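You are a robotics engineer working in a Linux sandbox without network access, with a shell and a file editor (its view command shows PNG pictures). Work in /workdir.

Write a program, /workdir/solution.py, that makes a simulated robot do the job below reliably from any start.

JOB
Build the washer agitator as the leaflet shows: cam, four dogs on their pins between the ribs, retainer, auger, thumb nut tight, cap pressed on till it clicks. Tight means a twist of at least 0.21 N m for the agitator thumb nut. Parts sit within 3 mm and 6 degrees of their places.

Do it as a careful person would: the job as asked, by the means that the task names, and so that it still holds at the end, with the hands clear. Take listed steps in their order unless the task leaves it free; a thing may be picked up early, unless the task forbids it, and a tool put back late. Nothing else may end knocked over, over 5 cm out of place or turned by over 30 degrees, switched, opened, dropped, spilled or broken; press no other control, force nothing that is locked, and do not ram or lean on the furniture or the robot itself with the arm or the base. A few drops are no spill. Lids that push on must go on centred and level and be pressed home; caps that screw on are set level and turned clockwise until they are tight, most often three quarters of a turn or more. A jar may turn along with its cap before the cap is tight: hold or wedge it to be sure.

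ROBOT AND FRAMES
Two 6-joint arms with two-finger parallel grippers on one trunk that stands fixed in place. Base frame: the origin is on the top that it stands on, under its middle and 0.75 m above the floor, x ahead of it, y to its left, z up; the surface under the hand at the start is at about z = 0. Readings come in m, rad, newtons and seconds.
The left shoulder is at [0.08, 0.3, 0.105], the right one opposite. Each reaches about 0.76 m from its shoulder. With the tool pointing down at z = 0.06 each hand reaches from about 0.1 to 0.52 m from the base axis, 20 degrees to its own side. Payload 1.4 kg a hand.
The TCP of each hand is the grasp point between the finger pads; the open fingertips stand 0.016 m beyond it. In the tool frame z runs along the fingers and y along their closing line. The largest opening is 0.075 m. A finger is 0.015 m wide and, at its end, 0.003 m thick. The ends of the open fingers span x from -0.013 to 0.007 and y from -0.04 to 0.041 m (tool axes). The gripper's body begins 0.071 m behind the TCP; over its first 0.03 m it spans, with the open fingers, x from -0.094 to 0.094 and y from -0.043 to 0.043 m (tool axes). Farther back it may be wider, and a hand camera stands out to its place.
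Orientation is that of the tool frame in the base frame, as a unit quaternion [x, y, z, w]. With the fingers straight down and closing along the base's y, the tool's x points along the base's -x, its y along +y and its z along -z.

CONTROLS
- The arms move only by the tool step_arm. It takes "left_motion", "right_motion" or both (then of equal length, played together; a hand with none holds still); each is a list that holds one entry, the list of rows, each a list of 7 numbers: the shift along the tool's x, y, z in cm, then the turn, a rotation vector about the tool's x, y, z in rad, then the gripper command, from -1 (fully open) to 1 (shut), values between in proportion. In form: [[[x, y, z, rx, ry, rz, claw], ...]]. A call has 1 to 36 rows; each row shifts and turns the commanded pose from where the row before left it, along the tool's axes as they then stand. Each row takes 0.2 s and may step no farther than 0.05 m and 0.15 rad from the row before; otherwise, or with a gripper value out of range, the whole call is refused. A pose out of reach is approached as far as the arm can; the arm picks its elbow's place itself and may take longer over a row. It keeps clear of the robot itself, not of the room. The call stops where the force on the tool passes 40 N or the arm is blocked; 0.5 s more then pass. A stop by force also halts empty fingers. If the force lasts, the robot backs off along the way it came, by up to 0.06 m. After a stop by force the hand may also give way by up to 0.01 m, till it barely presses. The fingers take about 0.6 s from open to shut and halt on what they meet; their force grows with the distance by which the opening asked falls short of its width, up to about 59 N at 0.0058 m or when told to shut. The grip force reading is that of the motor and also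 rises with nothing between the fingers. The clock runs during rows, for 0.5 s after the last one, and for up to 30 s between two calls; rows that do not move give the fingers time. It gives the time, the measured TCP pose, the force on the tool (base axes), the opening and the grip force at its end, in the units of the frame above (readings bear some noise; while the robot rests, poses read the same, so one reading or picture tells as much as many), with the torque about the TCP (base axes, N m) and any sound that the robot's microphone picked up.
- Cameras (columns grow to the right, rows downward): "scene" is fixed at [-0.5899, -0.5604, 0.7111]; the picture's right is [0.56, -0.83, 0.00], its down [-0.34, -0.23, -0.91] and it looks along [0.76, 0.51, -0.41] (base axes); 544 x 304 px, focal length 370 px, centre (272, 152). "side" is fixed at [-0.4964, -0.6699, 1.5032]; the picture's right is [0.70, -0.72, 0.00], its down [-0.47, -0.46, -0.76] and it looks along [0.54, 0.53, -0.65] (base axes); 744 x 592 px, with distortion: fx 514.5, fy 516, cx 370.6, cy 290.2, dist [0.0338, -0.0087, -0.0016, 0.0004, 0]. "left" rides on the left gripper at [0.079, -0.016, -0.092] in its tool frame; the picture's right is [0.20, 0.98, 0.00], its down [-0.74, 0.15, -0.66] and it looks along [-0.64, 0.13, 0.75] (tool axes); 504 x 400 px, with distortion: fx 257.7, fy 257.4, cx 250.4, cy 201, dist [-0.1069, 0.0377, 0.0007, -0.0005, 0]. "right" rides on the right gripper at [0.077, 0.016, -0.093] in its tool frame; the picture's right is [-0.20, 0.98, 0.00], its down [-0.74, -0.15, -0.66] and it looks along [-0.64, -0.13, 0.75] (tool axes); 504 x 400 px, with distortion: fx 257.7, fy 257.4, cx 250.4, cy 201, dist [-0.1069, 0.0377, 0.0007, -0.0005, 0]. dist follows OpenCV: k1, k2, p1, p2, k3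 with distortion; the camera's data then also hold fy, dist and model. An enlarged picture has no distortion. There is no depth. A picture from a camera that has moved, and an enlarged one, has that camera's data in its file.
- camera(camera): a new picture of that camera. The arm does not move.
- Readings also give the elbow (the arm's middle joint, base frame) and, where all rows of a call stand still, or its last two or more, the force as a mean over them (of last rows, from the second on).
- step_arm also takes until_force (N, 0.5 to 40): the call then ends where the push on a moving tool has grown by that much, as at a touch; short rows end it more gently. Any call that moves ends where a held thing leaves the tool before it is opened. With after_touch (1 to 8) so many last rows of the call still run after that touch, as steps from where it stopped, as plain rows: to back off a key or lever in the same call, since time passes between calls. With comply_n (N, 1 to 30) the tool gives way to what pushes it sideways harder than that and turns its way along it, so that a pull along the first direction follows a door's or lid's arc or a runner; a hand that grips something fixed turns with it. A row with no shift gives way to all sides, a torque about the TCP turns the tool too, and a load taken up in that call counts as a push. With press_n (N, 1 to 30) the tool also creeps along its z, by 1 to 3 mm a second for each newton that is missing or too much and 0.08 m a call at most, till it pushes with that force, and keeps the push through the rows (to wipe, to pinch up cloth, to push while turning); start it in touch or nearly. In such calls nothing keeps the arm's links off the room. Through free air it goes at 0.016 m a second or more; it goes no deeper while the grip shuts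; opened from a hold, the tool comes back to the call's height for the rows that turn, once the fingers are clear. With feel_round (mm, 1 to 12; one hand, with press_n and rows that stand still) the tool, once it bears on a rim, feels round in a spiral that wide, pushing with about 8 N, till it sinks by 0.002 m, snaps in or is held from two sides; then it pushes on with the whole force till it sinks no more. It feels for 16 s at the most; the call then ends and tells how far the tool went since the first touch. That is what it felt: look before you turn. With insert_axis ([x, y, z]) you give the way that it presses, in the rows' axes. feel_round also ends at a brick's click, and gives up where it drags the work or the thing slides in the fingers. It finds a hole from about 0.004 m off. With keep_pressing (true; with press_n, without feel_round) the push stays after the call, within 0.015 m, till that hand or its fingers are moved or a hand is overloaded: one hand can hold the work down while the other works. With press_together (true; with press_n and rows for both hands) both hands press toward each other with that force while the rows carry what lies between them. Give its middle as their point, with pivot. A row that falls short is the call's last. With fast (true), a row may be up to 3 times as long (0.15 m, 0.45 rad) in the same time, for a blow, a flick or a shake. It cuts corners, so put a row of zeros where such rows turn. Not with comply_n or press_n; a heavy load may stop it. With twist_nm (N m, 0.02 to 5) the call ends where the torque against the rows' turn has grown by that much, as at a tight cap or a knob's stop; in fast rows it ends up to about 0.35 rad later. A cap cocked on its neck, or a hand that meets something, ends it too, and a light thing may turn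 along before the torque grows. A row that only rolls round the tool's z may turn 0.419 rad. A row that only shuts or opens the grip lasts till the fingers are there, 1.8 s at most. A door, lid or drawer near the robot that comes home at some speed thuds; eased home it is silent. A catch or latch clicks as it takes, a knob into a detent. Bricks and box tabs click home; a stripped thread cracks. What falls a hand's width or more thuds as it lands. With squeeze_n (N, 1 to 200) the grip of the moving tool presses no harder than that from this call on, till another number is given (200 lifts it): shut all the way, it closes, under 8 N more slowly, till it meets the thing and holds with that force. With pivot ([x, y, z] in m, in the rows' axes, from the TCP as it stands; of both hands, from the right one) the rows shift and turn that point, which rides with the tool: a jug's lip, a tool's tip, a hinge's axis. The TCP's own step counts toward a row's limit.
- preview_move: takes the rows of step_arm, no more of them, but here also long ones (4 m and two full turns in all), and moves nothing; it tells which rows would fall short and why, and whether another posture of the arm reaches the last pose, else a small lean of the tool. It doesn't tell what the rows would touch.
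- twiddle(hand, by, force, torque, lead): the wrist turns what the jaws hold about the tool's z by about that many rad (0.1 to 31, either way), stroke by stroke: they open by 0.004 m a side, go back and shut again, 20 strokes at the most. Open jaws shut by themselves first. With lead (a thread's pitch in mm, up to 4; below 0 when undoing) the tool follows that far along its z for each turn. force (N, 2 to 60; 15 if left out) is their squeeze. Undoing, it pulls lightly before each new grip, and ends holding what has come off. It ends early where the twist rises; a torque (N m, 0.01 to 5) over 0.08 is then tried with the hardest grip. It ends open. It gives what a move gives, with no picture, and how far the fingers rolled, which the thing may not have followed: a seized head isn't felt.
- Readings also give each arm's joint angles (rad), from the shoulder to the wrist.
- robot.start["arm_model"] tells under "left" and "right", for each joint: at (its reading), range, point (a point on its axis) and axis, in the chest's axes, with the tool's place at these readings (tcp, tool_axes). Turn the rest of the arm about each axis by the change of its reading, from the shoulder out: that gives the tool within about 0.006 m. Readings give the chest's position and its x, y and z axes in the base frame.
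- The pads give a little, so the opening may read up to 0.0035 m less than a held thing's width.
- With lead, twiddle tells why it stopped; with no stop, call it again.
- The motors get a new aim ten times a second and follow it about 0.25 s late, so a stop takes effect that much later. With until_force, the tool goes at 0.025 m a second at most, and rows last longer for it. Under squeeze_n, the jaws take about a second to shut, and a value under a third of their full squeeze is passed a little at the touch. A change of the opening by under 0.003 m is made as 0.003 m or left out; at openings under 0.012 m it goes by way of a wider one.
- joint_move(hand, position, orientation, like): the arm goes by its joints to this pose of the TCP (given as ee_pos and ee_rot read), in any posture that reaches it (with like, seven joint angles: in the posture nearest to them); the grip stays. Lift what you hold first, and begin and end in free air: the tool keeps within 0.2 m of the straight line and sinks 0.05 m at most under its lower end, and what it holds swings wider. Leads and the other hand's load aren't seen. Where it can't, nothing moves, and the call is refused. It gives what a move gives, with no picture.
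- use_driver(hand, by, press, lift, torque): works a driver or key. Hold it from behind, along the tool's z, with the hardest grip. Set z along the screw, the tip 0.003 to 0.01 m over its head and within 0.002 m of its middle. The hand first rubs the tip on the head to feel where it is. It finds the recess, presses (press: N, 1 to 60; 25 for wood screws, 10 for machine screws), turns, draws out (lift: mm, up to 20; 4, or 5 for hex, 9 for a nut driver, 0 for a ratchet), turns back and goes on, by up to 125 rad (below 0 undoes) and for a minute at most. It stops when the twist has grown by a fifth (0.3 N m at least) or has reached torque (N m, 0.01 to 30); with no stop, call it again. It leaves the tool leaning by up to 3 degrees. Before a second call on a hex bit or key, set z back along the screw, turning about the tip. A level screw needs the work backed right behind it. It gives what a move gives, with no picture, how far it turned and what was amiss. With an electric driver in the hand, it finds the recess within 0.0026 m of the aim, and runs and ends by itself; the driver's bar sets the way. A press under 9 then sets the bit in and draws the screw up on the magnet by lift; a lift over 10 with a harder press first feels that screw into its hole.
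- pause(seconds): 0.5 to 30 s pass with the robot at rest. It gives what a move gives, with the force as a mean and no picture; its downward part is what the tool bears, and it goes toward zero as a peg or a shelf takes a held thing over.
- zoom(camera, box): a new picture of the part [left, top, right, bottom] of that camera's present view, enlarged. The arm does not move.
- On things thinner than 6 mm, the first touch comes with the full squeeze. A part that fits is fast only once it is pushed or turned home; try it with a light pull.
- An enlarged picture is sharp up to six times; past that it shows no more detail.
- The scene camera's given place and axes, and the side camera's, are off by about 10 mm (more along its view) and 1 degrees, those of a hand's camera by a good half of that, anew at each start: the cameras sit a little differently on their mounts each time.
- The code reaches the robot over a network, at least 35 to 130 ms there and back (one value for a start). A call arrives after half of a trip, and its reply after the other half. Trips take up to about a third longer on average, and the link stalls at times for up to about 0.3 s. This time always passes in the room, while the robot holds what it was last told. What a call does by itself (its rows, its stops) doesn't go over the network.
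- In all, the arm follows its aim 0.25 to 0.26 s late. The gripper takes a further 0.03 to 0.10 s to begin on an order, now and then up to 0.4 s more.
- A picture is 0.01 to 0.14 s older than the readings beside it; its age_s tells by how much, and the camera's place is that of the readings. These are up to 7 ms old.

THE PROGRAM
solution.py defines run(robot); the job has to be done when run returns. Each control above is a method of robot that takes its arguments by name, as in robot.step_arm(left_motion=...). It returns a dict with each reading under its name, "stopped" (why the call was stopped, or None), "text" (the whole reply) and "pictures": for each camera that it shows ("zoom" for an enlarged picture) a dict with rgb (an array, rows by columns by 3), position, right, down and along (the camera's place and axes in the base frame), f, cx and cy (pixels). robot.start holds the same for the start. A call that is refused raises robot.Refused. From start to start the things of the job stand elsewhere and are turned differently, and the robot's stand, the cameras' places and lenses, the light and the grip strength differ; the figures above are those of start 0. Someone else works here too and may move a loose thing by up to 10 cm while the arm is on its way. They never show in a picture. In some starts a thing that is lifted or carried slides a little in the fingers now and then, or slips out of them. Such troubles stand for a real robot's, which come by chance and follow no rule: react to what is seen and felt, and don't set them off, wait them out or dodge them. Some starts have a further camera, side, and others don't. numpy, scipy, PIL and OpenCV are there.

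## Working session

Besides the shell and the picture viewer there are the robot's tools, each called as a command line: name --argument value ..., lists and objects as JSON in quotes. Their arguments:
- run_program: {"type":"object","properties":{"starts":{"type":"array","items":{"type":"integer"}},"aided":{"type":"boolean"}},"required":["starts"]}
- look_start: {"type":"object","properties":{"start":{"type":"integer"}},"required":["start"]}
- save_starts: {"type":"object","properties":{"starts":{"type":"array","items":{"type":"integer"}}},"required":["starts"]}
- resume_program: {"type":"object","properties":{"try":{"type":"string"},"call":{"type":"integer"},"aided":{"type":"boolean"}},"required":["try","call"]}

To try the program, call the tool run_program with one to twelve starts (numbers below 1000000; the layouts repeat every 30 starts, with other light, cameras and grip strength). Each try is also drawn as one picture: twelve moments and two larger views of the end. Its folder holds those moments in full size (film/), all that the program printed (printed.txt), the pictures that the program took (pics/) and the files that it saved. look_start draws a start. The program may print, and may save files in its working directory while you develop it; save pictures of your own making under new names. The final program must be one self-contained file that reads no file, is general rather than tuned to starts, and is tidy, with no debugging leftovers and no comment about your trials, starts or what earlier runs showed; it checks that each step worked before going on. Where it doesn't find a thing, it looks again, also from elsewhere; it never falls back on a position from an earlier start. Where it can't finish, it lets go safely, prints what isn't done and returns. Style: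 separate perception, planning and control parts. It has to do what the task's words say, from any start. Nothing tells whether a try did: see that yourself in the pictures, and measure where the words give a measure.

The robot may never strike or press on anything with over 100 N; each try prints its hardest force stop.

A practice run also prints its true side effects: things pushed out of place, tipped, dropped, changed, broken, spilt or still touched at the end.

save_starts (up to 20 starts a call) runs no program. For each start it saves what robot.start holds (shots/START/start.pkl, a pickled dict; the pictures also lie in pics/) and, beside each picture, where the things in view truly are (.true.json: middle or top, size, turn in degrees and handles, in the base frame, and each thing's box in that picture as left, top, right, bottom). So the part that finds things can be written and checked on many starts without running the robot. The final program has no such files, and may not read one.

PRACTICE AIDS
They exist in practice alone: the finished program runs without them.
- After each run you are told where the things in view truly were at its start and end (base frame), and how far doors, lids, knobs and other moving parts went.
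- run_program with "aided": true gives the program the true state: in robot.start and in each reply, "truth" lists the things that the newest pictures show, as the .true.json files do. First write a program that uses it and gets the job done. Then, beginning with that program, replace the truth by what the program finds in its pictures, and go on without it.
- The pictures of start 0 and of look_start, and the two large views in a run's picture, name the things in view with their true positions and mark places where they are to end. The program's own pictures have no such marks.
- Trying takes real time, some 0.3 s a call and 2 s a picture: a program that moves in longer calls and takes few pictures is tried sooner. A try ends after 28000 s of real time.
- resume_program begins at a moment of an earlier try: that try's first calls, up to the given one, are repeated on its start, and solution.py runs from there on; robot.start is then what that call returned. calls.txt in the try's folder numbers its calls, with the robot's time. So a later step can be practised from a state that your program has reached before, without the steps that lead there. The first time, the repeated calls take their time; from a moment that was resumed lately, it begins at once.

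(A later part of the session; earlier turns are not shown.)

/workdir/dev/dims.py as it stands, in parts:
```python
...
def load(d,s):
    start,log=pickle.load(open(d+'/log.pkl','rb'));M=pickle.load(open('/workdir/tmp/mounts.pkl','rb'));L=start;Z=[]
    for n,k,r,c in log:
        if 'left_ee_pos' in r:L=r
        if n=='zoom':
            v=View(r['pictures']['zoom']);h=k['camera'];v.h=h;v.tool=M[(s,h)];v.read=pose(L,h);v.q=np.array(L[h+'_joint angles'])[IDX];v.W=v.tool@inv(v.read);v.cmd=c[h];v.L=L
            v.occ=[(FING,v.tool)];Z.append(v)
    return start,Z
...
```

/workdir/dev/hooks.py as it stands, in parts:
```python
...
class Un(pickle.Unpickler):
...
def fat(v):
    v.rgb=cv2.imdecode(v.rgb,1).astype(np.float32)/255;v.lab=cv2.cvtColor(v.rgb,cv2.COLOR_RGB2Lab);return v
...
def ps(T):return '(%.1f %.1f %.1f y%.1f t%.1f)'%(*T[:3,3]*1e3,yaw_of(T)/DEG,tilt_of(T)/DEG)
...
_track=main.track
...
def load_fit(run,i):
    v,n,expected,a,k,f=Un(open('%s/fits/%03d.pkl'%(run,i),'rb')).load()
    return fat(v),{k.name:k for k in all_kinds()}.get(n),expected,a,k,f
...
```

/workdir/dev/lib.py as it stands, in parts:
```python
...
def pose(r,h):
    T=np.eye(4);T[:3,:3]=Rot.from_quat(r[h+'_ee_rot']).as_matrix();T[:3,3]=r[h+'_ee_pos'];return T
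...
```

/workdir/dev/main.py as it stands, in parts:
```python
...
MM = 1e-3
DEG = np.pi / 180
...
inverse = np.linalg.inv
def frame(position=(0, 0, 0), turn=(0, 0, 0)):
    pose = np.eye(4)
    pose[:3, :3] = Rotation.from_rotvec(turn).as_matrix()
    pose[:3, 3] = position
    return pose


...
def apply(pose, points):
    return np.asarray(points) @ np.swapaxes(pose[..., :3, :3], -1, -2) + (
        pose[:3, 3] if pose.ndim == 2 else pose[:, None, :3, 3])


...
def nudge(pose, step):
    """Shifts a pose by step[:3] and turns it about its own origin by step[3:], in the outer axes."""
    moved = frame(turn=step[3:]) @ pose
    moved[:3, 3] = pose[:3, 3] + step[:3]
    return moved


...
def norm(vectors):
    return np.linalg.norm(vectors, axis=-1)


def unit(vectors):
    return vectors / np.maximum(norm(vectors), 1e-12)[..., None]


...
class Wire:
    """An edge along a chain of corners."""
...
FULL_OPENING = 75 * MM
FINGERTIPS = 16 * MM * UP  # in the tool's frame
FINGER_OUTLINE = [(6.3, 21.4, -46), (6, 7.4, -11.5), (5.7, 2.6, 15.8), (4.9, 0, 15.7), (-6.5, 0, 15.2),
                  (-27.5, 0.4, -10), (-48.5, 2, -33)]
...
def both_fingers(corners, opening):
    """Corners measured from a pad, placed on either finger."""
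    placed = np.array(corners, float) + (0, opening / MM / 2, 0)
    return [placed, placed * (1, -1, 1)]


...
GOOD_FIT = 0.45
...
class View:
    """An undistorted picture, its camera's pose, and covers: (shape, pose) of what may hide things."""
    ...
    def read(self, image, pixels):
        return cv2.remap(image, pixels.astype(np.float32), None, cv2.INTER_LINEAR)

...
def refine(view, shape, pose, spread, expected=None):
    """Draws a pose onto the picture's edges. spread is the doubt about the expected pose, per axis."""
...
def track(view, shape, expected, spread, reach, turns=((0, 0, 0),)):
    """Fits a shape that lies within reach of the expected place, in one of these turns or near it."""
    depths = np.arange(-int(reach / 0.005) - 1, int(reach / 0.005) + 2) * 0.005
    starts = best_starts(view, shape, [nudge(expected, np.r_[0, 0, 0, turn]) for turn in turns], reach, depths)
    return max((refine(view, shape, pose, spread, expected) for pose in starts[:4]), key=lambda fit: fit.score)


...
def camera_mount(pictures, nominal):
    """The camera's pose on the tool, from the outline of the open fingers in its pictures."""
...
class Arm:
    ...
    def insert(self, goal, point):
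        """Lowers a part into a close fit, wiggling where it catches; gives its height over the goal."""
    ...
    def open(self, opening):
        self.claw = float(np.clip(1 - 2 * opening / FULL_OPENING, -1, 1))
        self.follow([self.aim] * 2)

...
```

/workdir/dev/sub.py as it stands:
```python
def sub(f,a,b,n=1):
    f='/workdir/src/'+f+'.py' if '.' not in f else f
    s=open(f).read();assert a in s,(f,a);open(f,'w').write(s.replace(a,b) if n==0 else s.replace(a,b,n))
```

```bash
cd /workdir; cat dev/build.sh; ls src; cat src/10_geometry.py src/20_shapes.py
```

```text
cat /workdir/src/*.py > /workdir/dev/main.py
10_geometry.py
20_shapes.py
25_kinds.py
30_vision.py
40_model.py
50_planning.py
60_control.py
70_skills.py
80_job.py
"""Builds the washer agitator: cam, four dogs, retainer, auger, thumb nut and cap.

The hand cameras find the parts by fitting edge models to their pictures. Each arm first
calibrates its camera on its own fingers, and its joints on a part seen from several sides.
The left hand brings what the right cannot reach to a free spot; the right hand assembles.
"""
import copy
import heapq
import itertools
from collections import namedtuple
from dataclasses import dataclass, field
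from functools import cached_property

import cv2
import numpy as np
from scipy.ndimage import gaussian_filter1d
from scipy.optimize import least_squares
from scipy.spatial import ConvexHull
from scipy.spatial.transform import Rotation

MM = 1e-3
DEG = np.pi / 180
UP = np.array([0.0, 0.0, 1.0])


class Setback(Exception):
    """A step did not work out; it may be tried again."""


# ======================================================================================
# Geometry: poses are 4 x 4 matrices, alone or in stacks
# ======================================================================================

inverse = np.linalg.inv


def frame(position=(0, 0, 0), turn=(0, 0, 0)):
    pose = np.eye(4)
    pose[:3, :3] = Rotation.from_rotvec(turn).as_matrix()
    pose[:3, 3] = position
    return pose


def spin(angle):
    return frame(turn=angle * UP)


def hand_frame(position, heading, pitch):
    """The tool pointing down, its camera looking along heading, its fingers leaning that way by pitch."""
    return frame(position) @ spin(heading) @ frame(turn=(0, np.pi - pitch, 0))


def apply(pose, points):
    return np.asarray(points) @ np.swapaxes(pose[..., :3, :3], -1, -2) + (
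        pose[:3, 3] if pose.ndim == 2 else pose[:, None, :3, 3])


def raised(pose, height):
    return frame(height * UP) @ pose


def nudge(pose, step):
    """Shifts a pose by step[:3] and turns it about its own origin by step[3:], in the outer axes."""
    moved = frame(turn=step[3:]) @ pose
    moved[:3, 3] = pose[:3, 3] + step[:3]
    return moved


def offset(pose, origin):
    """The step that nudges origin to pose."""
    turn = pose[..., :3, :3] @ np.swapaxes(origin[..., :3, :3], -1, -2)
    return np.concatenate([pose[..., :3, 3] - origin[..., :3, 3], Rotation.from_matrix(turn).as_rotvec()], -1)


def norm(vectors):
    return np.linalg.norm(vectors, axis=-1)


def unit(vectors):
    return vectors / np.maximum(norm(vectors), 1e-12)[..., None]


def apart(a, b):
    """The level distance between two poses."""
    return norm(a[:2, 3] - b[:2, 3])


def yaw_of(pose):
    return np.arctan2(pose[1, 0], pose[0, 0])


def tilt_of(pose):
    return np.arccos(np.clip(pose[2, 2], -1, 1))


def levelled(pose):
    return frame(pose[:3, 3], yaw_of(pose) * UP)


def leans(pose):
    return tilt_of(pose) > 4 * DEG


def resting(pose):
    """The measured pose of a thing on the table, levelled unless it clearly leans."""
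    return pose if leans(pose) else levelled(pose)


def ring(radius, height, count):
    angles = np.arange(count) * 2 * np.pi / count
    return np.c_[radius * np.cos(angles), radius * np.sin(angles), np.full(count, height)]


def grid(*axes):
    return np.array(list(itertools.product(*axes)), float)


# ======================================================================================
# Perception: shapes, given in mm. A piece has edges to look for and may hide other edges.
# ======================================================================================

class Wire:
    """An edge along a chain of corners."""

    def __init__(self, corners):
        self.corners = np.array(corners, float) * MM

    def edges(self, eye, gap):
        """Points about gap apart and the edge's direction at each."""
        sides = np.diff(self.corners, axis=0)
        run = np.r_[0, np.cumsum(norm(sides))]
        count = max(1, round(run[-1] / gap))
        at = (np.arange(count) + 0.5) * run[-1] / count
        side = np.searchsorted(run, at) - 1
        along = unit(sides)[side]
        return self.corners[side] + (at - run[side])[:, None] * along, along

    def hides(self, points, eye):
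        return np.zeros(len(points), bool)


class Hull:
    """A convex solid round its corners, without edges of its own."""

    def __init__(self, corners):
        self.planes = ConvexHull(np.array(corners, float) * MM).equations

    def edges(self, eye, gap):
        return np.empty((0, 3)), np.empty((0, 3))

    def hides(self, points, eye):
        height = points @ self.planes[:, :3].T + self.planes[:, 3] + 0.1 * MM
        climb = (eye - points) @ self.planes[:, :3].T
        crossing = -height / np.where(climb == 0, 1e-12, climb)
        enters = np.where(climb < 0, crossing, 0).max(1)
        return np.maximum(enters, 0) < np.where(climb >= 0, crossing, 1).min(1)


class Lathe:
    """A solid of revolution; its profile (radius, height) runs up the outside."""
    CELL = 0.1 * MM
    RAY_STEPS = np.r_[0.3, 0.6, 1, 1.5, np.arange(2, 20), np.arange(20, 120, 2)] * MM

    def __init__(self, profile, centre=(0, 0, 0), faint=()):
        self.profile = np.array(profile, float) * MM
        self.centre = np.array(centre, float) * MM
        self.circles = [c for i, c in enumerate(self.profile) if c[0] > 0 and i not in faint]
        outline = np.round(self.profile / self.CELL).astype(np.int32) + (0, 1)
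        section = cv2.fillPoly(np.zeros(outline.max(0)[::-1] + 3, np.uint8), [outline], 1)
        self.section = cv2.erode(section, np.ones((3, 3), np.uint8)) > 0

    def edges(self, eye, gap):
        points, along = [], []
        for radius, height in self.circles:
            points.append(ring(radius, height, max(12, int(2 * np.pi * radius / gap))))
            along.append(np.cross(UP, points[-1]) / radius)
        x, y, z = eye - self.centre
        for (r0, z0), (r1, z1) in zip(self.profile, self.profile[1:]):
            if z1 - z0 < 1.5 * MM:
                continue
            grazing = (r0 + (r1 - r0) * (z - z0) / (z1 - z0)) / max(np.hypot(x, y), MM)
            for side in (-1, 1) if abs(grazing) < 1 else ():
                outline = apply(spin(np.arctan2(y, x) + side * np.arccos(grazing)), [(r0, 0, z0), (r1, 0, z1)])
                found = Wire(outline / MM).edges(eye, gap)
                points.append(found[0])
                along.append(found[1])
        return np.vstack(points) + self.centre, np.vstack(along)

    def hides(self, points, eye):
        start, ray = points - self.centre, unit(eye - points)
        near = np.abs(np.cross(start, unit(ray * (1, 1, 0)))[:, 2]) < self.profile[:, 0].max()
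        probes = (start[near, None] + ray[near, None] * self.RAY_STEPS[:, None]) / self.CELL
        rows = np.clip(probes[..., 2] + 1.5, 0, self.section.shape[0] - 1).astype(int)
        columns = np.clip(np.hypot(probes[..., 0], probes[..., 1]) + 0.5, 0, self.section.shape[1] - 1).astype(int)
        near[near] = self.section[rows, columns].any(1)
        return near


def around(corners, angle):
    return apply(spin(angle * DEG), corners)


def base_shape():
    pieces = [Lathe([(0, 13.2), (100, 13.2), (100, 16.7), (49, 32.7), (49, 58), (45.1, 58), (45.1, 70), (43.1, 72),
                     (5, 72), (5, 111.2), (3.75, 112.2), (3.75, 150), (2.5, 151.3), (0, 151.3)])]
    fin = [(95.2, 16.7), (95.2, 31), (72, 47), (48, 55), (48, 30.7)]
    for angle in (45, 135, 225, 315):
        faces = [around([(r, side, z) for r, z in fin], angle) for side in (-1.6, 1.6)]
        pieces += [Hull(np.vstack(faces)), Wire(faces[0][:4]), Wire(faces[1][:4])]
    return pieces


DOG_SEATS = np.array([spin(angle * DEG) @ frame((29 * MM, 0, 6 * MM), 75 * DEG * UP) for angle in (0, 90, 180, 270)])


def by_each_pin(corners):
    """Corners given in a seated dog's frame, in the cam's frame."""
    return apply(DOG_SEATS, np.array(corners) * MM) / MM


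def cam_shape():
    pieces = [Lathe([(5.5, 0), (43, 0), (43, 5.2), (42.6, 6), (11, 6), (11, 34.5), (9.5, 36), (5.5, 36)], faint=[0])]
    for pin, in by_each_pin([(0, 0, 0)]):
        pieces.append(Lathe([(0, 0), (2.6, 0), (2.6, 14.45), (1.6, 15.5), (0, 15.5)], pin))
    for y in (-7.9, 7.9):
        for rib in by_each_pin([(10, y - 1, 3.8), (15, y - 1, 3.8), (15, y + 1, 3.8), (10, y + 1, 3.8)]):
            pieces += [Hull(np.vstack([rib, rib - 4 * UP])), Wire(rib[[0, 1, 2, 3, 0]])]
    return pieces


def dog_shape():
    def tail(z, inset=0):
        return [(4.5, inset - 6.3, z), (20, inset - 4.4, z), (20, 4.4 - inset, z), (4.5, 6.3 - inset, z)]

    foot, low, high, top = tail(0, 1.15), tail(1.4), tail(12.6), tail(14, 1.15)
    return [Lathe([(3.1, 1), (4.15, 0), (6.05, 0), (6.8, 1), (6.8, 13), (6.05, 14), (4.15, 14), (3.1, 13)]),
            Hull(foot + low + high + top), Wire(foot), Wire(top),
            Wire([high[0], high[1], low[1], low[0], high[0]]), Wire([high[3], high[2], low[2], low[3], high[3]])]


def retainer_shape():
    return [Lathe([(11.8, 0), (41, 0), (41, 3), (16, 3), (16, 16.2), (15.2, 17), (11.8, 17)])]


def auger_shape():
    turns = np.linspace(0, 1.15, 81)
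    flight = np.c_[61 * np.cos(2 * np.pi * turns), 61 * np.sin(2 * np.pi * turns), 6.5 + 30 * turns]
    rims = np.array([flight, flight - 2 * UP])
    blade = np.vstack([rims, rims * (0.75, 0.75, 1)])
    return [Lathe([(0, 0), (49, 0), (49, 46), (26, 64), (26, 76), (23, 76), (23, 82.5), (21.5, 84), (4.5, 84),
                   (4.5, 79), (0, 79)], faint=[9]),
            *map(Wire, rims), *(Hull(np.vstack(blade[:, i:i + 5:2])) for i in range(0, 80, 4))]


def nut_shape():
    return [Lathe([(0, 11), (3.9, 11), (3.9, 1.4), (5.4, 0), (13, 0), (14, 0.8), (14, 13.95), (13, 15), (0, 15)],
                  faint=[1])]


def cap_shape():
    return [Lathe([(0, 26), (23.3, 26), (23.3, 0), (26.25, 0), (26.25, 26), (24.9, 29.1), (0, 31)], faint=[1])]


FULL_OPENING = 75 * MM
FINGERTIPS = 16 * MM * UP  # in the tool's frame
FINGER_OUTLINE = [(6.3, 21.4, -46), (6, 7.4, -11.5), (5.7, 2.6, 15.8), (4.9, 0, 15.7), (-6.5, 0, 15.2),
                  (-27.5, 0.4, -10), (-48.5, 2, -33)]
FINGER_SECTIONS = [(16, -6, 3), (-11, -28, 7.5), (-46, -66, 21.5), (-57, -94, 24)]  # z, back edge's x, thickness
PALM = [(-94, 10), (-43, 43), (-90, -57)]


def both_fingers(corners, opening):
    """Corners measured from a pad, placed on either finger."""
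    placed = np.array(corners, float) + (0, opening / MM / 2, 0)
    return [placed, placed * (1, -1, 1)]


def hand_cover(opening):
    """What the hand hides from its camera, with a narrow border."""
    sections = [[(x, y, z + 0.7) for x in (6.8, back - 1) for y in (-0.4, thickness + 0.7)]
                for z, back, thickness in FINGER_SECTIONS]
    fingers = [Hull(corners) for a, b in zip(sections, sections[1:]) for corners in both_fingers(a + b, opening)]
    return fingers + [Hull(grid(PALM[0], (-70, 70), PALM[2]))]
```

```bash
cd /workdir; cat src/30_vision.py; awk 'length>120{print FILENAME": "FNR": "length}' src/*.py; python3 -m pyflakes dev/main.py 2>&1 | head
```

```text
# ======================================================================================
# Perception: fitting shapes to pictures
# ======================================================================================

Fit = namedtuple("Fit", "pose score support information")  # the share of its edges that show; how much they explain
GOOD_FIT = 0.45
SURE_FIT = 0.58  # needed where neither the place nor the attitude is known
PLACES = grid(np.arange(0.03, 0.56, 0.036), np.arange(-0.72, 0.73, 0.036), (0,))  # on the table, to be searched

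ATTITUDES = np.array([frame(turn=tilt * DEG * axis) for tilt in (0, 16, 34, 62, 90, 118, 155, 180)
                      for axis in ring(1, 0, max(1, round(20 * np.sin(tilt * DEG))))])


class View:
    """An undistorted picture, its camera's pose, and covers: (shape, pose) of what may hide things."""

    def __init__(self, picture, camera, covers=()):
        self.camera, self.covers = camera, list(covers)
        self.focal = picture["f"]
        self.centre = np.array([picture["cx"], picture["cy"]]) - 0.5
        self.rgb = np.asarray(picture["rgb"], np.float32) / 255
        if "dist" in picture:
            given, wanted = (np.array([[self.focal, 0, self.centre[0]], [0, fy, self.centre[1]], [0, 0, 1]])
                             for fy in (picture["fy"], self.focal))
            self.rgb = cv2.undistort(self.rgb, given, np.array(picture["dist"], float), None, wanted)
        self.lab = cv2.cvtColor(self.rgb, cv2.COLOR_RGB2Lab)
        self.size = np.array(self.rgb.shape[1::-1])

    def seen_from(self, origin):
        """The same view, with all poses given in another frame."""
        view = copy.copy(self)
        view.camera = inverse(origin) @ self.camera
        view.covers = [(shape, inverse(origin) @ pose) for shape, pose in self.covers]
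        return view

    def behind(self, things):
        """The same view, in which these things hide what lies behind them."""
        view = copy.copy(self)
        view.covers = self.covers + [(thing.kind.shape, thing.pose) for thing in things]
        return view

    def reduced(self, scale):
        """The same view in a smaller picture."""
        rgb = cv2.resize(self.rgb, None, fx=scale, fy=scale, interpolation=cv2.INTER_AREA)
        cx, cy = (self.centre + 0.5) * scale
        return View({"rgb": 255 * rgb, "f": self.focal * scale, "cx": cx, "cy": cy}, self.camera, self.covers)

    def local(self, points):
        return (points - self.camera[:3, 3]) @ self.camera[:3, :3]

    def pixels(self, points):
        local = self.local(points)
        return self.focal * local[..., :2] / np.maximum(local[..., 2:], MM) + self.centre

    def pixel_size(self, point):
        return max(self.local(point)[2], 0.02) / self.focal

    def read(self, image, pixels):
        return cv2.remap(image, pixels.astype(np.float32), None, cv2.INTER_LINEAR)

    def shows(self, points, own=()):
        pixels = self.pixels(points)
        shown = np.all((pixels > 4) & (pixels < self.size - 5), 1)
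        for shape, pose in [*own, *self.covers]:
            back = inverse(pose)
            for piece in shape:
                shown[shown] = ~piece.hides(apply(back, points[shown]), apply(back, self.camera[:3, 3]))
        return shown

    def overlooks(self, places, marks):
        """For each place: whether all marks round it show, from near and steeply enough to tell a thing there."""
        rays = self.camera[:3, 3] - places
        good = (unit(rays)[:, 2] > 0.55) & (norm(rays) < 0.48)
        good[good] = self.shows((places[good, None] + marks).reshape(-1, 3)).reshape(-1, len(marks)).all(1)
        return good

    def outline(self, shape, pose, gap=4):
        """The shape's visible edge points, gap pixels apart, and their directions, in its own frame."""
        eye = apply(inverse(pose), self.camera[:3, 3])
        edges = [piece.edges(eye, gap * self.pixel_size(pose[:3, 3])) for piece in shape]
        points, along = (np.vstack(part) for part in zip(*edges))
        shown = self.shows(apply(pose, points), [(shape, pose)])
        return points[shown], along[shown]

    def normals(self, pose, points, along):
        ahead = self.pixels(apply(pose, points + 0.1 * MM * along)) - self.pixels(apply(pose, points))
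        return unit(ahead)[:, ::-1] * (1, -1)

    @cached_property
    def edge_field(self):
        """Edge strength (up to 1) times the cosine and sine of twice the edge's angle."""
        smooth = cv2.GaussianBlur(self.lab, (0, 0), 1.2)
        gx, gy = cv2.Sobel(smooth, -1, 1, 0) / 8, cv2.Sobel(smooth, -1, 0, 1) / 8
        xx, yy, xy = (gx * gx).sum(2), (gy * gy).sum(2), (gx * gy).sum(2)
        return cv2.GaussianBlur(np.dstack([xx - yy, 2 * xy]) / (xx + yy + 1.5)[..., None], (0, 0), 0.8)

    @cached_property
    def colours(self):
        """Hue, saturation and value, with the table as white."""
        palest = self.rgb.min(2)
        low, high = np.percentile(palest, (80, 92))
        white = self.rgb[(palest >= low) & (palest <= high)].mean(0)
        return cv2.cvtColor(self.rgb / white, cv2.COLOR_RGB2HSV)

    def share_of_colour(self, colour, points):
        """For each row of points, the share that shows this colour."""
        low, high = np.array(colour, np.float32).T
        return self.read(cv2.inRange(self.colours, low, high), self.pixels(points)).mean(1) / 255

    def nearest_edges(self, pixels, normals, tolerance):
        """For each pixel: how far along its normal the likeliest edge lies, and that edge's strength."""
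        reach = int(np.ceil(2.5 * tolerance + 1))
        line = pixels[:, None] + np.arange(-reach - 3, reach + 4)[:, None] * normals[:, None]
        line = np.clip(line, 2, self.size - 3)
        aside = 1.5 * normals[:, None, ::-1] * (1, -1)
        profile = sum(self.read(self.lab, line + k * aside) for k in (-1, 0, 1)) / 3
        slope = norm(gaussian_filter1d(profile, max(0.8, tolerance / 6), axis=1, order=1))
        before, here, after = slope[:, 2:-4], slope[:, 3:-3], slope[:, 4:-2]
        peak = (here > before) & (here >= after)
        distance = np.arange(-reach, reach + 1) + peak * (before - after) / np.minimum(
            2 * (before - 2 * here + after), -1e-6)
        strength = peak * here ** 2 / (here ** 2 + 1.5 ** 2)
        best = np.arange(len(pixels)), (strength * np.exp(-0.5 * (distance / tolerance) ** 2)).argmax(1)
        return distance[best], strength[best]


def shape_size(shape):
    return norm(shape[0].edges(UP, 5 * MM)[0]).max()


def agreement(view, shape, pose, shifts):
    """How well the picture's edges follow the shape's, for each shift of its pose."""
    points, along = view.outline(shape, pose)
    if len(points) < 12:
        return np.zeros(len(shifts))
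    nx, ny = view.normals(pose, points, along).T
    placed, expected = apply(pose, points), np.c_[nx * nx - ny * ny, 2 * nx * ny]

    def scores(shifts, count):
        some = slice(None, None, 1 + len(points) // count)
        fields = (view.read(view.edge_field, view.pixels(placed[some] + batch[:, None]))
                  for batch in np.array_split(shifts, 1 + len(shifts) // 1000))
        return np.concatenate([np.tensordot(field, expected[some], 2) / field.shape[1] for field in fields])

    promising = np.argsort(-scores(shifts, 50))[:400]
    result = np.zeros(len(shifts))
    result[promising] = scores(shifts[promising], 300)
    return result


def refine(view, shape, pose, spread, expected=None):
    """Draws a pose onto the picture's edges. spread is the doubt about the expected pose, per axis."""
    expected = pose if expected is None else expected
    prior = np.diag(np.asarray(spread, float) ** -2)
    wide = np.clip(min(spread[3:]) * shape_size(shape) / view.pixel_size(pose[:3, 3]), 4, 10)
    for tolerances in ((wide, 0.7 * wide, 0.5 * wide), (3, 2, 1.5), (1, 1)):
        points, along = view.outline(shape, pose)
        if len(points) < 15:
            return Fit(pose, 0.0, 0.0, np.zeros((6, 6)))
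        for tolerance in tolerances:
            placed, normals = apply(pose, points), view.normals(pose, points, along)
            distance, strength = view.nearest_edges(view.pixels(placed), normals, tolerance)
            local = view.local(placed)
            rate = np.c_[normals, -(normals * local[:, :2]).sum(1) / local[:, 2]] * view.focal / local[:, 2:]
            rate = rate @ view.camera[:3, :3].T
            jacobian = np.c_[rate, np.cross(placed - pose[:3, 3], rate)]
            step = np.zeros(6)
            for _ in range(4):
                weight = strength / (1 + (2 * (distance - jacobian @ step) / tolerance) ** 2) ** 2 / tolerance ** 2
                information = jacobian.T @ (weight[:, None] * jacobian) / 3
                step = np.linalg.solve(information + prior,
                                       jacobian.T @ (weight * distance) / 3 - prior @ offset(pose, expected))
            pose = nudge(pose, step)
    found = strength * (np.abs(distance - jacobian @ step) < 1.2)
    distinct = np.unique(view.pixels(placed) // 4, axis=0, return_index=True)[1]
    return Fit(pose, found.mean(), found.mean() * found[distinct].sum(), information)


def best_starts(view, shape, guesses, reach, depths):
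    """Guessed poses, shifted by up to reach across the view at each of these depths; the best agreeing first."""
    place = guesses[0][:3, 3]
    step = 2.5 * view.pixel_size(place)
    steps = np.arange(-int(reach / step), int(reach / step) + 1) * step
    shifts = grid(steps, steps) @ view.camera[:3, :2].T + depths[:, None, None] * unit(place - view.camera[:3, 3])
    starts = []
    for pose in guesses:
        for layer, scores in zip(shifts, agreement(view, shape, pose, np.vstack(shifts)).reshape(len(depths), -1)):
            starts.append((scores.max(), frame(layer[scores.argmax()]) @ pose))
    return [pose for _, pose in sorted(starts, key=lambda start: -start[0])]


def track(view, shape, expected, spread, reach, turns=((0, 0, 0),)):
    """Fits a shape that lies within reach of the expected place, in one of these turns or near it."""
    depths = np.arange(-int(reach / 0.005) - 1, int(reach / 0.005) + 2) * 0.005
    starts = best_starts(view, shape, [nudge(expected, np.r_[0, 0, 0, turn]) for turn in turns], reach, depths)
    return max((refine(view, shape, pose, spread, expected) for pose in starts[:4]), key=lambda fit: fit.score)


def fit_anyhow(view, kind, place):
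    """Fits a thing that may lean or lie on its side, its middle being near the line of sight to a place."""
    middle, radius = kind.middle, kind.radius
    turns = ATTITUDES[ATTITUDES[:, 2, 2] > np.cos(kind.upset * DEG) - 0.01]
    shape = kind.shape if kind is DOG else kind.shape[:1]
    if kind is DOG:
        turns = np.array([turn for turn in np.vstack(turns[:, None] @ ANY_TURN[::2]) if abs(turn[2, 0]) < 0.5])
    coarse = view.reduced(min(1, 28 * view.pixel_size(place) / radius))
    depths = np.arange(-0.24, 0.07, 0.06) * norm(place - view.camera[:3, 3])
    starts = best_starts(coarse, shape, frame(place) @ turns @ frame(-middle), 0.6 * radius, depths)
    doubt, finalists = np.r_[[20 * MM] * 3, [15 * DEG] * 3], []
    for fit in sorted((refine(coarse, shape, pose, doubt) for pose in starts[:100]), key=lambda fit: -fit.support):
        marks = apply(fit.pose, [middle + radius * UP, middle - radius * UP])
        if len(finalists) < 8 and all(norm(marks - other).max() > 0.2 * radius for other, _ in finalists):
            finalists.append((marks, fit.pose))
    bodies = [refine(view, shape, pose, doubt / 3).pose for _, pose in finalists]
    return max((refine(view, kind.shape, best_yaw(view, kind, pose), doubt / 3) for pose in bodies),
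               key=lambda fit: fit.support)


def best_yaw(view, kind, pose):
    """The pose spun about its axis to where the kind's details show, or, if it has none, till its y is level."""
    if not kind.period:
        return pose @ spin(np.arctan2(pose[2, 1], pose[2, 0]))
    poses = [pose @ spin(angle * DEG) for angle in np.linspace(0, kind.period, 18 + kind.period // 20, False)]
    shifts = grid((-1, 0, 1), (-1, 0, 1), (0,)) * view.pixel_size(pose[:3, 3])
    return max(poses, key=lambda spun: agreement(view, kind.shape, spun, shifts).max())


def likely_places(view, kind, floors, least):
    """Upright poses, on these heights, where a kind's colour and some edges show; the best first."""
    radius, height = np.array(kind.patch) * MM
    spacing = 1.5 * MM if radius < 10 * MM else 2 * MM
    tile = grid(*[np.arange(-18 * MM, 18 * MM, spacing)] * 2, floors)
    patch = ring(radius, height, 8)
    candidates = []
    for corner in PLACES[np.any([view.overlooks(PLACES, [mark]) for mark in ring(18 * MM, height, 4)], 0)]:
        shifts = tile[view.share_of_colour(kind.colour, (corner + tile)[:, None] + patch) > 0.6]
        if len(shifts):
            scores = agreement(view, kind.shape[:1], frame(corner), shifts)
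            candidates.append((scores.max(), frame(corner + shifts[scores.argmax()])))
    return [pose for score, pose in sorted(candidates, key=lambda candidate: -candidate[0]) if score > least]


def detect(view, kind, floors, spread):
    """All upright things of a kind that stand on one of these heights, the best fit first."""
    fits = []
    for pose in likely_places(view, kind, floors, 0.25)[:2 + 2 * kind.count]:
        if all(apart(pose, fit.pose) > 22 * MM for fit in fits):
            body = refine(view, kind.shape[:1], pose, spread)
            fit = refine(view, kind.shape, best_yaw(view, kind, body.pose), spread)
            if fit.score > GOOD_FIT and view.shows(apply(fit.pose, ring(*np.array(kind.patch) * MM, 8))).mean() > 0.7:
                fits.append(fit)
    return sorted(fits, key=lambda fit: -fit.score)[:kind.count]


def camera_mount(pictures, nominal):
    """The camera's pose on the tool, from the outline of the open fingers in its pictures."""
    fingers = [Wire(corners) for corners in both_fingers(FINGER_OUTLINE, FULL_OPENING)]
    fits = [track(View(picture, nominal), fingers, np.eye(4), [6 * MM] * 3 + [0.5 * DEG] * 3, 21 * MM)
            for picture in pictures]
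    steps = [offset(fit.pose, np.eye(4)) for fit in fits if fit.score > 0.8 * max(other.score for other in fits)]
    return inverse(nudge(np.eye(4), np.median(steps, 0))) @ nominal
python3.13: No module named pyflakes
```

```bash
cd /workdir; grep -h "fingers 0\." runs/03[0-7]*/log.txt | awk '{print $5}' | sort -n | awk '{a[NR]=$1} END{print NR,a[1],a[2],a[3],a[int(NR/10)],a[int(NR/2)],a[NR]}'; python3 - <<'E'
import ast,re,collections
s=open('dev/main.py').read();t=ast.parse(s)
words=collections.Counter(re.findall(r'[A-Za-z_]\w*',s))
names=set()
for n in ast.walk(t):
    if isinstance(n,(ast.FunctionDef,ast.ClassDef)):names.add(n.name)
    if isinstance(n,ast.Name) and isinstance(n.ctx,ast.Store):names.add(n.id)
    if isinstance(n,ast.Attribute) and isinstance(n.ctx,ast.Store):names.add(n.attr)
    if isinstance(n,ast.alias):names.add(n.name)
    if isinstance(n,ast.arg):names.add(n.arg)
print([n for n in names if words[n]<2])
E
grep -n "given_mount" src/*.py; grep -n "open(" dev/main.py | grep -v "arm.open\|def open"; grep -n "print(" dev/main.py
```

```text
120 0.57 0.83 0.87 0.94 0.98 0.99
['numpy']
src/60_control.py:38:        self.given_mount = inverse(self.read_pose) @ frame(self.lens["position"], axes.as_rotvec())
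src/60_control.py:39:        self.mount = camera_mount([self.lens], self.given_mount)
1738:            print("Not done:", "; ".join(name for name, _ in self.steps))
1740:            print("The agitator is built.")
1754:                print(f"Trying to {name}: {setback}.")
1762:                print(f"Withdrawing: {setback}.")
```

```bash
cd /workdir; grep -H "fingers 0\.[5-8]" runs/03[0-7]*/log.txt | cut -c1-170; grep -h "fingers 0\." runs/037*/log.txt | cut -c1-130 | head -24
```

```text
runs/031_start28/log.txt:  #1 c1 camera_mount fingers 0.88 (-4.3 2.7 2.3 y-0.0 t0.1) d [-4.3  2.7  2.3] [-0.1 -0.1 -0. ] 0.1s
runs/033_start68/log.txt:  #2 c2 camera_mount fingers 0.87 (-2.6 -3.3 2.5 y-0.1 t0.1) d [-2.6 -3.3  2.5] [ 0.1 -0.  -0.1] 0.1s
runs/035_start86/log.txt:  #1 c1 camera_mount fingers 0.83 (-3.6 -3.8 4.3 y0.3 t0.5) d [-3.6 -3.8  4.3] [-0.4  0.2  0.3] 0.1s
runs/037_start109/log.txt:  #2 c2 camera_mount fingers 0.89 (-0.2 -2.8 -1.8 y0.2 t0.3) d [-0.2 -2.8 -1.8] [-0.3  0.2  0.2] 0.1s
runs/037_start89/log.txt:  #2 c2 camera_mount fingers 0.57 (-7.2 0.6 10.4 y0.0 t0.3) d [-7.2  0.6 10.4] [-0.2  0.2  0. ] 0.1s
  #1 c1 camera_mount fingers 0.98 (-1.9 0.5 -6.8 y0.2 t0.4) d [-1.9  0.5 -6.8] [-0.3 -0.3  0.2] 0.1s
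  #2 c2 camera_mount fingers 0.95 (-0.4 0.9 -0.5 y-0.2 t0.0) d [-0.4  0.9 -0.5] [ 0.  -0.  -0.2] 0.1s
  #1 c1 camera_mount fingers 0.99 (-4.4 -1.2 6.5 y-0.2 t0.4) d [-4.4 -1.2  6.5] [ 0.4  0.  -0.2] 0.1s
  #2 c2 camera_mount fingers 0.95 (0.3 1.9 -9.3 y-0.1 t0.5) d [ 0.3  1.9 -9.3] [ 0.4 -0.1 -0.1] 0.1s
  #1 c1 camera_mount fingers 0.98 (-1.7 -0.2 -4.4 y-0.1 t0.3) d [-1.7 -0.2 -4.4] [ 0.2 -0.2 -0.1] 0.1s
  #2 c2 camera_mount fingers 0.89 (-0.2 -2.8 -1.8 y0.2 t0.3) d [-0.2 -2.8 -1.8] [-0.3  0.2  0.2] 0.1s
  #1 c1 camera_mount fingers 0.98 (-3.1 -10.0 -1.7 y-0.2 t0.3) d [ -3.1 -10.   -1.7] [ 0.2 -0.2 -0.2] 0.1s
  #2 c2 camera_mount fingers 0.98 (-2.1 -8.5 -5.7 y-0.1 t0.4) d [-2.1 -8.5 -5.7] [ 0.4 -0.1 -0.1] 0.1s
  #1 c1 camera_mount fingers 0.98 (5.8 0.3 -4.6 y0.0 t0.3) d [ 5.8  0.3 -4.6] [-0.3  0.2  0. ] 0.1s
  #2 c2 camera_mount fingers 0.99 (-2.6 0.8 -4.9 y0.1 t0.3) d [-2.6  0.8 -4.9] [ 0.  -0.3  0.1] 0.1s
  #1 c1 camera_mount fingers 0.98 (-7.1 -0.7 2.0 y-0.1 t0.2) d [-7.1 -0.7  2. ] [ 0.  -0.2 -0.1] 0.1s
  #2 c2 camera_mount fingers 0.57 (-7.2 0.6 10.4 y0.0 t0.3) d [-7.2  0.6 10.4] [-0.2  0.2  0. ] 0.1s
  #1 c1 camera_mount fingers 0.99 (-3.7 2.0 0.4 y-0.0 t0.3) d [-3.7  2.   0.4] [-0.1 -0.3 -0. ] 0.1s
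  #2 c2 camera_mount fingers 0.98 (1.4 -1.5 -0.8 y0.0 t0.4) d [ 1.4 -1.5 -0.8] [-0.3 -0.2  0. ] 0.1s
  #1 c1 camera_mount fingers 0.99 (-2.1 1.6 0.9 y-0.1 t0.2) d [-2.1  1.6  0.9] [-0.2 -0.1 -0.1] 0.1s
  #2 c2 camera_mount fingers 0.98 (-3.8 -3.5 4.3 y-0.0 t0.0) d [-3.8 -3.5  4.3] [-0. -0. -0.] 0.1s
  #1 c1 camera_mount fingers 0.99 (1.5 -4.2 0.7 y0.0 t0.4) d [ 1.5 -4.2  0.7] [-0.2 -0.3  0. ] 0.1s
  #2 c2 camera_mount fingers 0.97 (0.1 3.1 -2.2 y0.0 t0.3) d [ 0.1  3.1 -2.2] [ 0.1 -0.3  0. ] 0.1s
  #1 c1 camera_mount fingers 0.98 (4.7 -7.2 4.7 y0.0 t0.2) d [ 4.7 -7.2  4.7] [ 0.1 -0.2  0. ] 0.1s
  #2 c2 camera_mount fingers 0.94 (-4.6 -0.3 -0.2 y-0.2 t0.2) d [-4.6 -0.3 -0.2] [ 0.1 -0.1 -0.2] 0.1s
  #1 c1 camera_mount fingers 0.98 (2.8 -6.2 -2.6 y0.4 t0.6) d [ 2.8 -6.2 -2.6] [-0.5 -0.2  0.4] 0.1s
  #2 c2 camera_mount fingers 0.96 (-0.1 2.4 0.6 y-0.0 t0.2) d [-0.1  2.4  0.6] [-0.2  0.1 -0. ] 0.1s
  #1 c1 camera_mount fingers 0.99 (5.6 2.7 -5.0 y0.0 t0.4) d [ 5.6  2.7 -5. ] [-0.3 -0.2  0. ] 0.1s
  #2 c2 camera_mount fingers 0.98 (-1.9 11.2 -1.3 y-0.3 t0.1) d [-1.9 11.2 -1.3] [ 0.1 -0.  -0.3] 0.1s
```

View /workdir/runs/037_start89/fits/002.jpg

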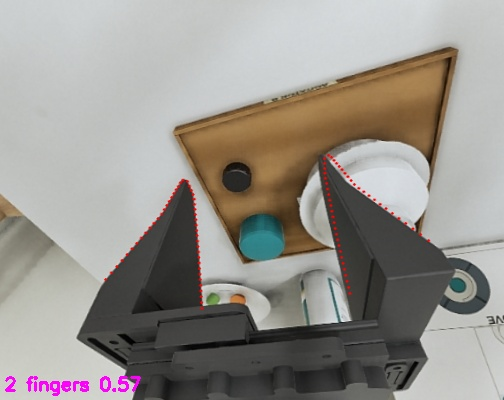

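```bash
cd /workdir; cat runs/037_start89/printed.txt; grep -E "calibrate|sight_load" runs/037_start89/log.txt | cut -c1-170 | head -24; cat > tmp/q89.py <<'E'
import sys;sys.path.insert(0,'/workdir/dev')
import main;from main import *
import hooks
v,_,exp,a,k,f=hooks.load_fit('/workdir/runs/037_start89',2)
fingers = [Wire(corners) for corners in both_fingers(FINGER_OUTLINE, FULL_OPENING)]
print(a,k)
for reach in (15,21,26,30):
    f=hooks._track(v,fingers,np.eye(4),a[0],reach*MM);print(reach,f.score,hooks.ps(f.pose))
for rot in (.5,.8,1.2):
    f=hooks._track(v,fingers,np.eye(4),[6*MM]*3+[rot*DEG]*3,21*MM);print(rot,f.score,hooks.ps(f.pose))
    f=refine(v,fingers,f.pose,[6*MM]*3+[rot*DEG]*3,np.eye(4));print(' again',f.score,hooks.ps(f.pose))
E
cd tmp; python3 q89.py
```

```text
c827 The agitator is built.
   c5-22 calibrate [ 0.   0.2 -1.5 -0.   1.1  1.3] [ 2.6  1.8 -6.6] [-0.8  0.6 -0.1] [-0.9]
   c32-49 calibrate [ 0.  -0.5 -0.3  0.5 -0.6 -0.2] [ 0.4 -0.1 -1.6] [-0.2  0.1  0. ] [0.2]
  #38 c69 sight_load cam 0.78 (0.1 -0.1 36.2 y-135.1 t179.9) d [ 0.4 -0.1  0.3] [-0.   0.2 -0.1] 0.4s
  #39 c71 sight_load cam 0.80 (0.0 -0.0 36.5 y-135.2 t179.8) d [-0.1  0.1  0.4] [-0.   0.2 -0.1] 0.4s
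  #42 c94 sight_load cam 0.82 (3.5 -2.0 36.0 y-179.9 t162.7) d [-0.2 -2.   0.3] [ 0.3 -0.  -0.1] 0.4s
  #43 c96 sight_load cam 0.83 (3.5 -2.0 36.0 y-179.9 t162.7) d [-0. -0.  0.] [ 0. -0. -0.] 0.4s
  #45 c102 sight_load cam 0.82 (3.5 -2.1 36.0 y-179.9 t162.7) d [-0. -0.  0.] [ 0. -0. -0.] 0.4s
  #50 c165 sight_load dog 0.80 (0.5 -6.7 21.1 y89.5 t179.3) d [ 1.1 -0.1 -0.1] [-0.2  1.  -0.4] 0.3s
  #51 c167 sight_load dog 0.82 (0.4 -6.8 21.3 y89.7 t179.4) d [-0.1 -0.1  0.2] [ 0.4 -0.   0.2] 0.2s
  #54 c196 sight_load dog 0.75 (0.3 -8.6 21.1 y89.4 t179.0) d [ 0.8 -2.   0.3] [-0.5  1.  -0.3] 0.3s
  #55 c198 sight_load dog 0.77 (0.4 -8.6 20.9 y89.5 t179.0) d [ 0.1  0.  -0.1] [0. 0. 0.] 0.3s
  #57 c203 sight_load dog 0.78 (0.4 -8.6 20.9 y89.4 t179.0) d [ 0.  0. -0.] [-0.  -0.  -0.1] 0.3s
  #62 c239 sight_load dog 0.79 (-0.9 -6.8 18.4 y89.7 t179.0) d [-0.5 -0.2  1.2] [ 1.1  0.7 -0.3] 0.3s
  #63 c241 sight_load dog 0.80 (-1.1 -7.0 18.7 y90.3 t178.5) d [-0.2 -0.2  0.2] [ 0.7 -0.   0.6] 0.3s
  #66 c268 sight_load dog 0.74 (0.2 -8.6 21.0 y88.9 t178.7) d [ 1. -2.  0.] [-0.6  1.3 -0.7] 0.3s
  #67 c270 sight_load dog 0.79 (0.2 -8.6 21.0 y89.0 t178.6) d [ 0.  0. -0.] [-0.   0.1  0. ] 0.3s
  #69 c275 sight_load dog 0.79 (0.2 -8.6 21.0 y89.0 t178.7) d [-0. -0.  0.] [ 0. -0.  0.] 0.3s
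  #77 c325 sight_load dog 0.80 (0.1 6.5 20.1 y-89.6 t178.8) d [ 0.2 -0.1  0.7] [0.5 1.2 0.5] 0.2s
  #78 c328 sight_load dog 0.82 (0.2 6.4 19.9 y-89.6 t178.8) d [ 0.1 -0.  -0.1] [ 0.  -0.1  0. ] 0.3s
  #81 c349 sight_load dog 0.76 (0.7 -8.6 21.0 y89.7 t179.3) d [-0.1 -2.   0.5] [ 0.3  0.5 -0.2] 0.3s
  #82 c351 sight_load dog 0.79 (0.9 -8.6 20.7 y89.9 t179.3) d [ 0.1  0.  -0.2] [ 0.1 -0.1  0.1] 0.3s
  #84 c356 sight_load dog 0.79 (0.9 -8.6 20.7 y89.8 t179.3) d [-0.  0.  0.] [-0.1  0.  -0.1] 0.3s
  #92 c401 sight_load dog 0.81 (-0.1 6.5 19.3 y-89.5 t178.8) d [-0.3 -0.1  0.7] [0.7 1.2 0.5] 0.3s
  #93 c403 sight_load dog 0.81 (0.1 6.4 19.1 y-89.5 t178.8) d [ 0.2 -0.1 -0.3] [ 0.  -0.1  0. ] 0.3s
([0.006, 0.006, 0.006, 0.008726646259971648, 0.008726646259971648, 0.008726646259971648], 0.021) {}
15 0.5745693 (-7.2 0.6 10.4 y0.0 t0.3)
21 0.5745693 (-7.2 0.6 10.4 y0.0 t0.3)
26 0.5745693 (-7.2 0.6 10.4 y0.0 t0.3)
30 0.5745693 (-7.2 0.6 10.4 y0.0 t0.3)
0.5 0.5745693 (-7.2 0.6 10.4 y0.0 t0.3)
 again 0.2938743 (-3.3 0.9 -0.5 y0.0 t0.0)
0.8 0.98294157 (-9.6 -1.3 15.4 y-0.3 t0.5)
 again 0.9829371 (-9.6 -1.3 15.4 y-0.3 t0.5)
1.2 0.9892926 (-9.7 -1.3 15.4 y-0.3 t0.7)
 again 0.989298 (-9.7 -1.3 15.4 y-0.3 t0.7)
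```

```bash
cd /workdir; cat > tmp/q89b.py <<'E'
import sys,glob,os;sys.path.insert(0,'/workdir/dev')
import main;from main import *
import hooks
fingers = [Wire(corners) for corners in both_fingers(FINGER_OUTLINE, FULL_OPENING)]
V=[]
for r in sorted(glob.glob('/workdir/runs/0[23]*')):
    for i in (1,2):
        if os.path.exists(r+'/fits/%03d.pkl'%i):
            try:
                v,n,exp,a,k,f=hooks.Un(open('%s/fits/%03d.pkl'%(r,i),'rb')).load()
            except Exception as e:continue
            if n=='fingers':V.append((r[-12:],i,hooks.fat(v)))
print(len(V))
variants={'old':(6,.5,21),'10/.5':(10,.5,25),'15/.5':(15,.5,25),'10/.7':(10,.7,25)}
R={}
for name,(p,r,reach) in variants.items():
    R[name]=[hooks._track(v,fingers,np.eye(4),[p*MM]*3+[r*DEG]*3,reach*MM) for _,_,v in V]
    s=np.sort([f.score for f in R[name]]);d=np.array([norm(apply(f.pose,FINGERTIPS)-apply(g.pose,FINGERTIPS)) for f,g in zip(R[name],R['old'])])*1e3
    print(name,np.round(s[:8]*100),np.round(np.median(s)*100),'shift',np.sort(d)[::-1][:6],np.median(d))
print(np.sort([norm(f.pose[:3,3])*1e3 for f in R['10/.7']])[::-1][:10])
E
cd tmp; python3 q89b.py; ls ../shots | wc -l
```

```text
30Traceback (most recent call last):
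  File "/workdir/tmp/q89b.py", line 12, in <module>
    if n=='fingers':V.append((r[-12:],i,hooks.fat(v)))
                                        ~~~~~~~~~^^^
  File "/workdir/dev/hooks.py", line 35, in fat
    v.rgb=cv2.imdecode(v.rgb,1).astype(np.float32)/255;v.lab=cv2.cvtColor(v.rgb,cv2.COLOR_RGB2Lab);return v
          ~~~~~~~~~~~~^^^^^^^^^
cv2.error: OpenCV(4.12.0) /io/opencv/modules/imgcodecs/src/loadsave.cpp:1268: error: (-215:Assertion failed) buf.checkVector(1, CV_8U) > 0 in function 'imdecode_'
```

```bash
cd /workdir/tmp; sed -i "s/if n=='fingers':V.append((r\[-12:\],i,hooks.fat(v)))/if n=='fingers' and v.rgb.ndim==1:V.append((r[-12:],i,hooks.fat(v)))/" q89b.py; python3 q89b.py
```

```text
190
old [57. 82. 87. 88. 89. 91. 91. 92.] 98.0 shift [0. 0. 0. 0. 0. 0.] 0.0
10/.5 [85. 87. 88. 89. 91. 92. 92. 93.] 98.0 shift [6.  0.6 0.2 0.2 0.1 0.1] 0.02942835403734024
15/.5 [84. 87. 88. 89. 91. 92. 92. 93.] 98.0 shift [6.1 0.3 0.2 0.2 0.2 0.2] 0.03821219536135048
10/.7 [87. 90. 92. 92. 93. 93. 94. 94.] 98.0 shift [6.2 0.9 0.4 0.2 0.2 0.2] 0.06118828518037784
[20.6 19.  18.4 16.7 16.6 16.4 16.1 15.5 15.5 15.5]
```

```bash
cd /workdir/tmp; python3 - <<'E'
s=open('q89b.py').read().split("variants=")[0]
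s+='''
rng=np.random.default_rng(0)
ref=[hooks._track(v,fingers,np.eye(4),[10*MM]*3+[.7*DEG]*3,25*MM) for _,_,v in V]
cases=[(v,f,nudge(f.pose,np.r_[unit(rng.normal(size=3))*rng.uniform(.008,.025),rng.normal(size=3)*.4*DEG])) for _ in range(3) for (_,_,v),f in zip(V,ref)]
def one(p,r,reach):return lambda v,e:hooks._track(v,fingers,e,[p*MM]*3+[r*DEG]*3,reach*MM)
def two(p,r,reach):
    def g(v,e):
        f=one(p,r,reach)(v,e);return max(f,hooks._track(v,fingers,f.pose,[p*MM]*3+[r*DEG]*3,10*MM),key=lambda f:f.score)
    return g
def best(v,e):return max((one(10,r,25)(v,e) for r in (.5,1)),key=lambda f:f.score)
for name,fn in {'old':one(6,.5,21),'10/.7':one(10,.7,25),'10/1':one(10,1,25),'two':two(10,.7,25),'best':best}.items():
    d=np.array([norm(apply(fn(v,e).pose,FINGERTIPS)-apply(f.pose,FINGERTIPS)) for v,f,e in cases])*1e3
    print(name,len(d),(d>1.5).sum(),np.sort(d)[::-1][:6],flush=True)
'''
open('q89c.py','w').write(s)
E
timeout 570 python3 q89c.py
```

```text
190
old 570 26 [23.7 23.3 22.7 22.1 22.1 21.4]
10/.7 570 0 [0.5 0.5 0.5 0.5 0.5 0.5]
10/1 570 0 [0.5 0.4 0.4 0.4 0.4 0.4]
two 570 0 [0.5 0.5 0.5 0.5 0.4 0.4]
best 570 0 [0.8 0.7 0.5 0.5 0.5 0.4]
```

```bash
cd /workdir; cat > tmp/e40.py <<'E'
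import sys;sys.path.insert(0,'/workdir/dev')
from sub import sub
s=open('/workdir/src/30_vision.py').read()
old=s[s.index("def camera_mount("):].rstrip('\n')
sub('30_vision',old,'''def camera_mount(picture, nominal):
    """The camera's pose on the tool, from the outline of the open fingers if that shows in its picture."""
    fingers = [Wire(corners) for corners in both_fingers(FINGER_OUTLINE, FULL_OPENING)]
    fit = track(View(picture, nominal), fingers, np.eye(4), [10 * MM] * 3 + [0.7 * DEG] * 3, 25 * MM)
    return inverse(fit.pose) @ nominal if fit.score > GOOD_FIT else nominal''')
sub('60_control',"""        self.given_mount = inverse(self.read_pose) @ frame(self.lens["position"], axes.as_rotvec())
        self.mount = camera_mount([self.lens], self.given_mount)
""","""        self.mount = camera_mount(self.lens, inverse(self.read_pose) @ frame(self.lens["position"], axes.as_rotvec()))
""")
sub('30_vision','''Fit = namedtuple("Fit", "pose score support information")  # the share of its edges that show; how much they explain''',
'''Fit = namedtuple("Fit", "pose score support information")  # score: the share of edges found; support: their amount''')
E
python3 tmp/e40.py; sh dev/build.sh; awk 'length>120{print FILENAME": "FNR": "length}' src/*.py; tail -12 src/30_vision.py; cp dev/main.py solution.py; python3 -c "import solution; print('ok')"; mkdir -p tmp/src_039; cp src/*.py tmp/src_039; cp solution.py tmp/solution_039.py; grep -n -i -E "start [0-9]|trial|debug|TODO|earlier" solution.py
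```

```text
            if fit.score > GOOD_FIT and view.shows(apply(fit.pose, ring(*np.array(kind.patch) * MM, 8))).mean() > 0.7:
                fits.append(fit)
    return sorted(fits, key=lambda fit: -fit.score)[:kind.count]


def camera_mount(picture, nominal):
    """The camera's pose on the tool, from the outline of the open fingers if that shows in its picture."""
    fingers = [Wire(corners) for corners in both_fingers(FINGER_OUTLINE, FULL_OPENING)]
    fit = track(View(picture, nominal), fingers, np.eye(4), [10 * MM] * 3 + [0.7 * DEG] * 3, 25 * MM)
    return inverse(fit.pose) @ nominal if fit.score > GOOD_FIT else nominal


ok
```

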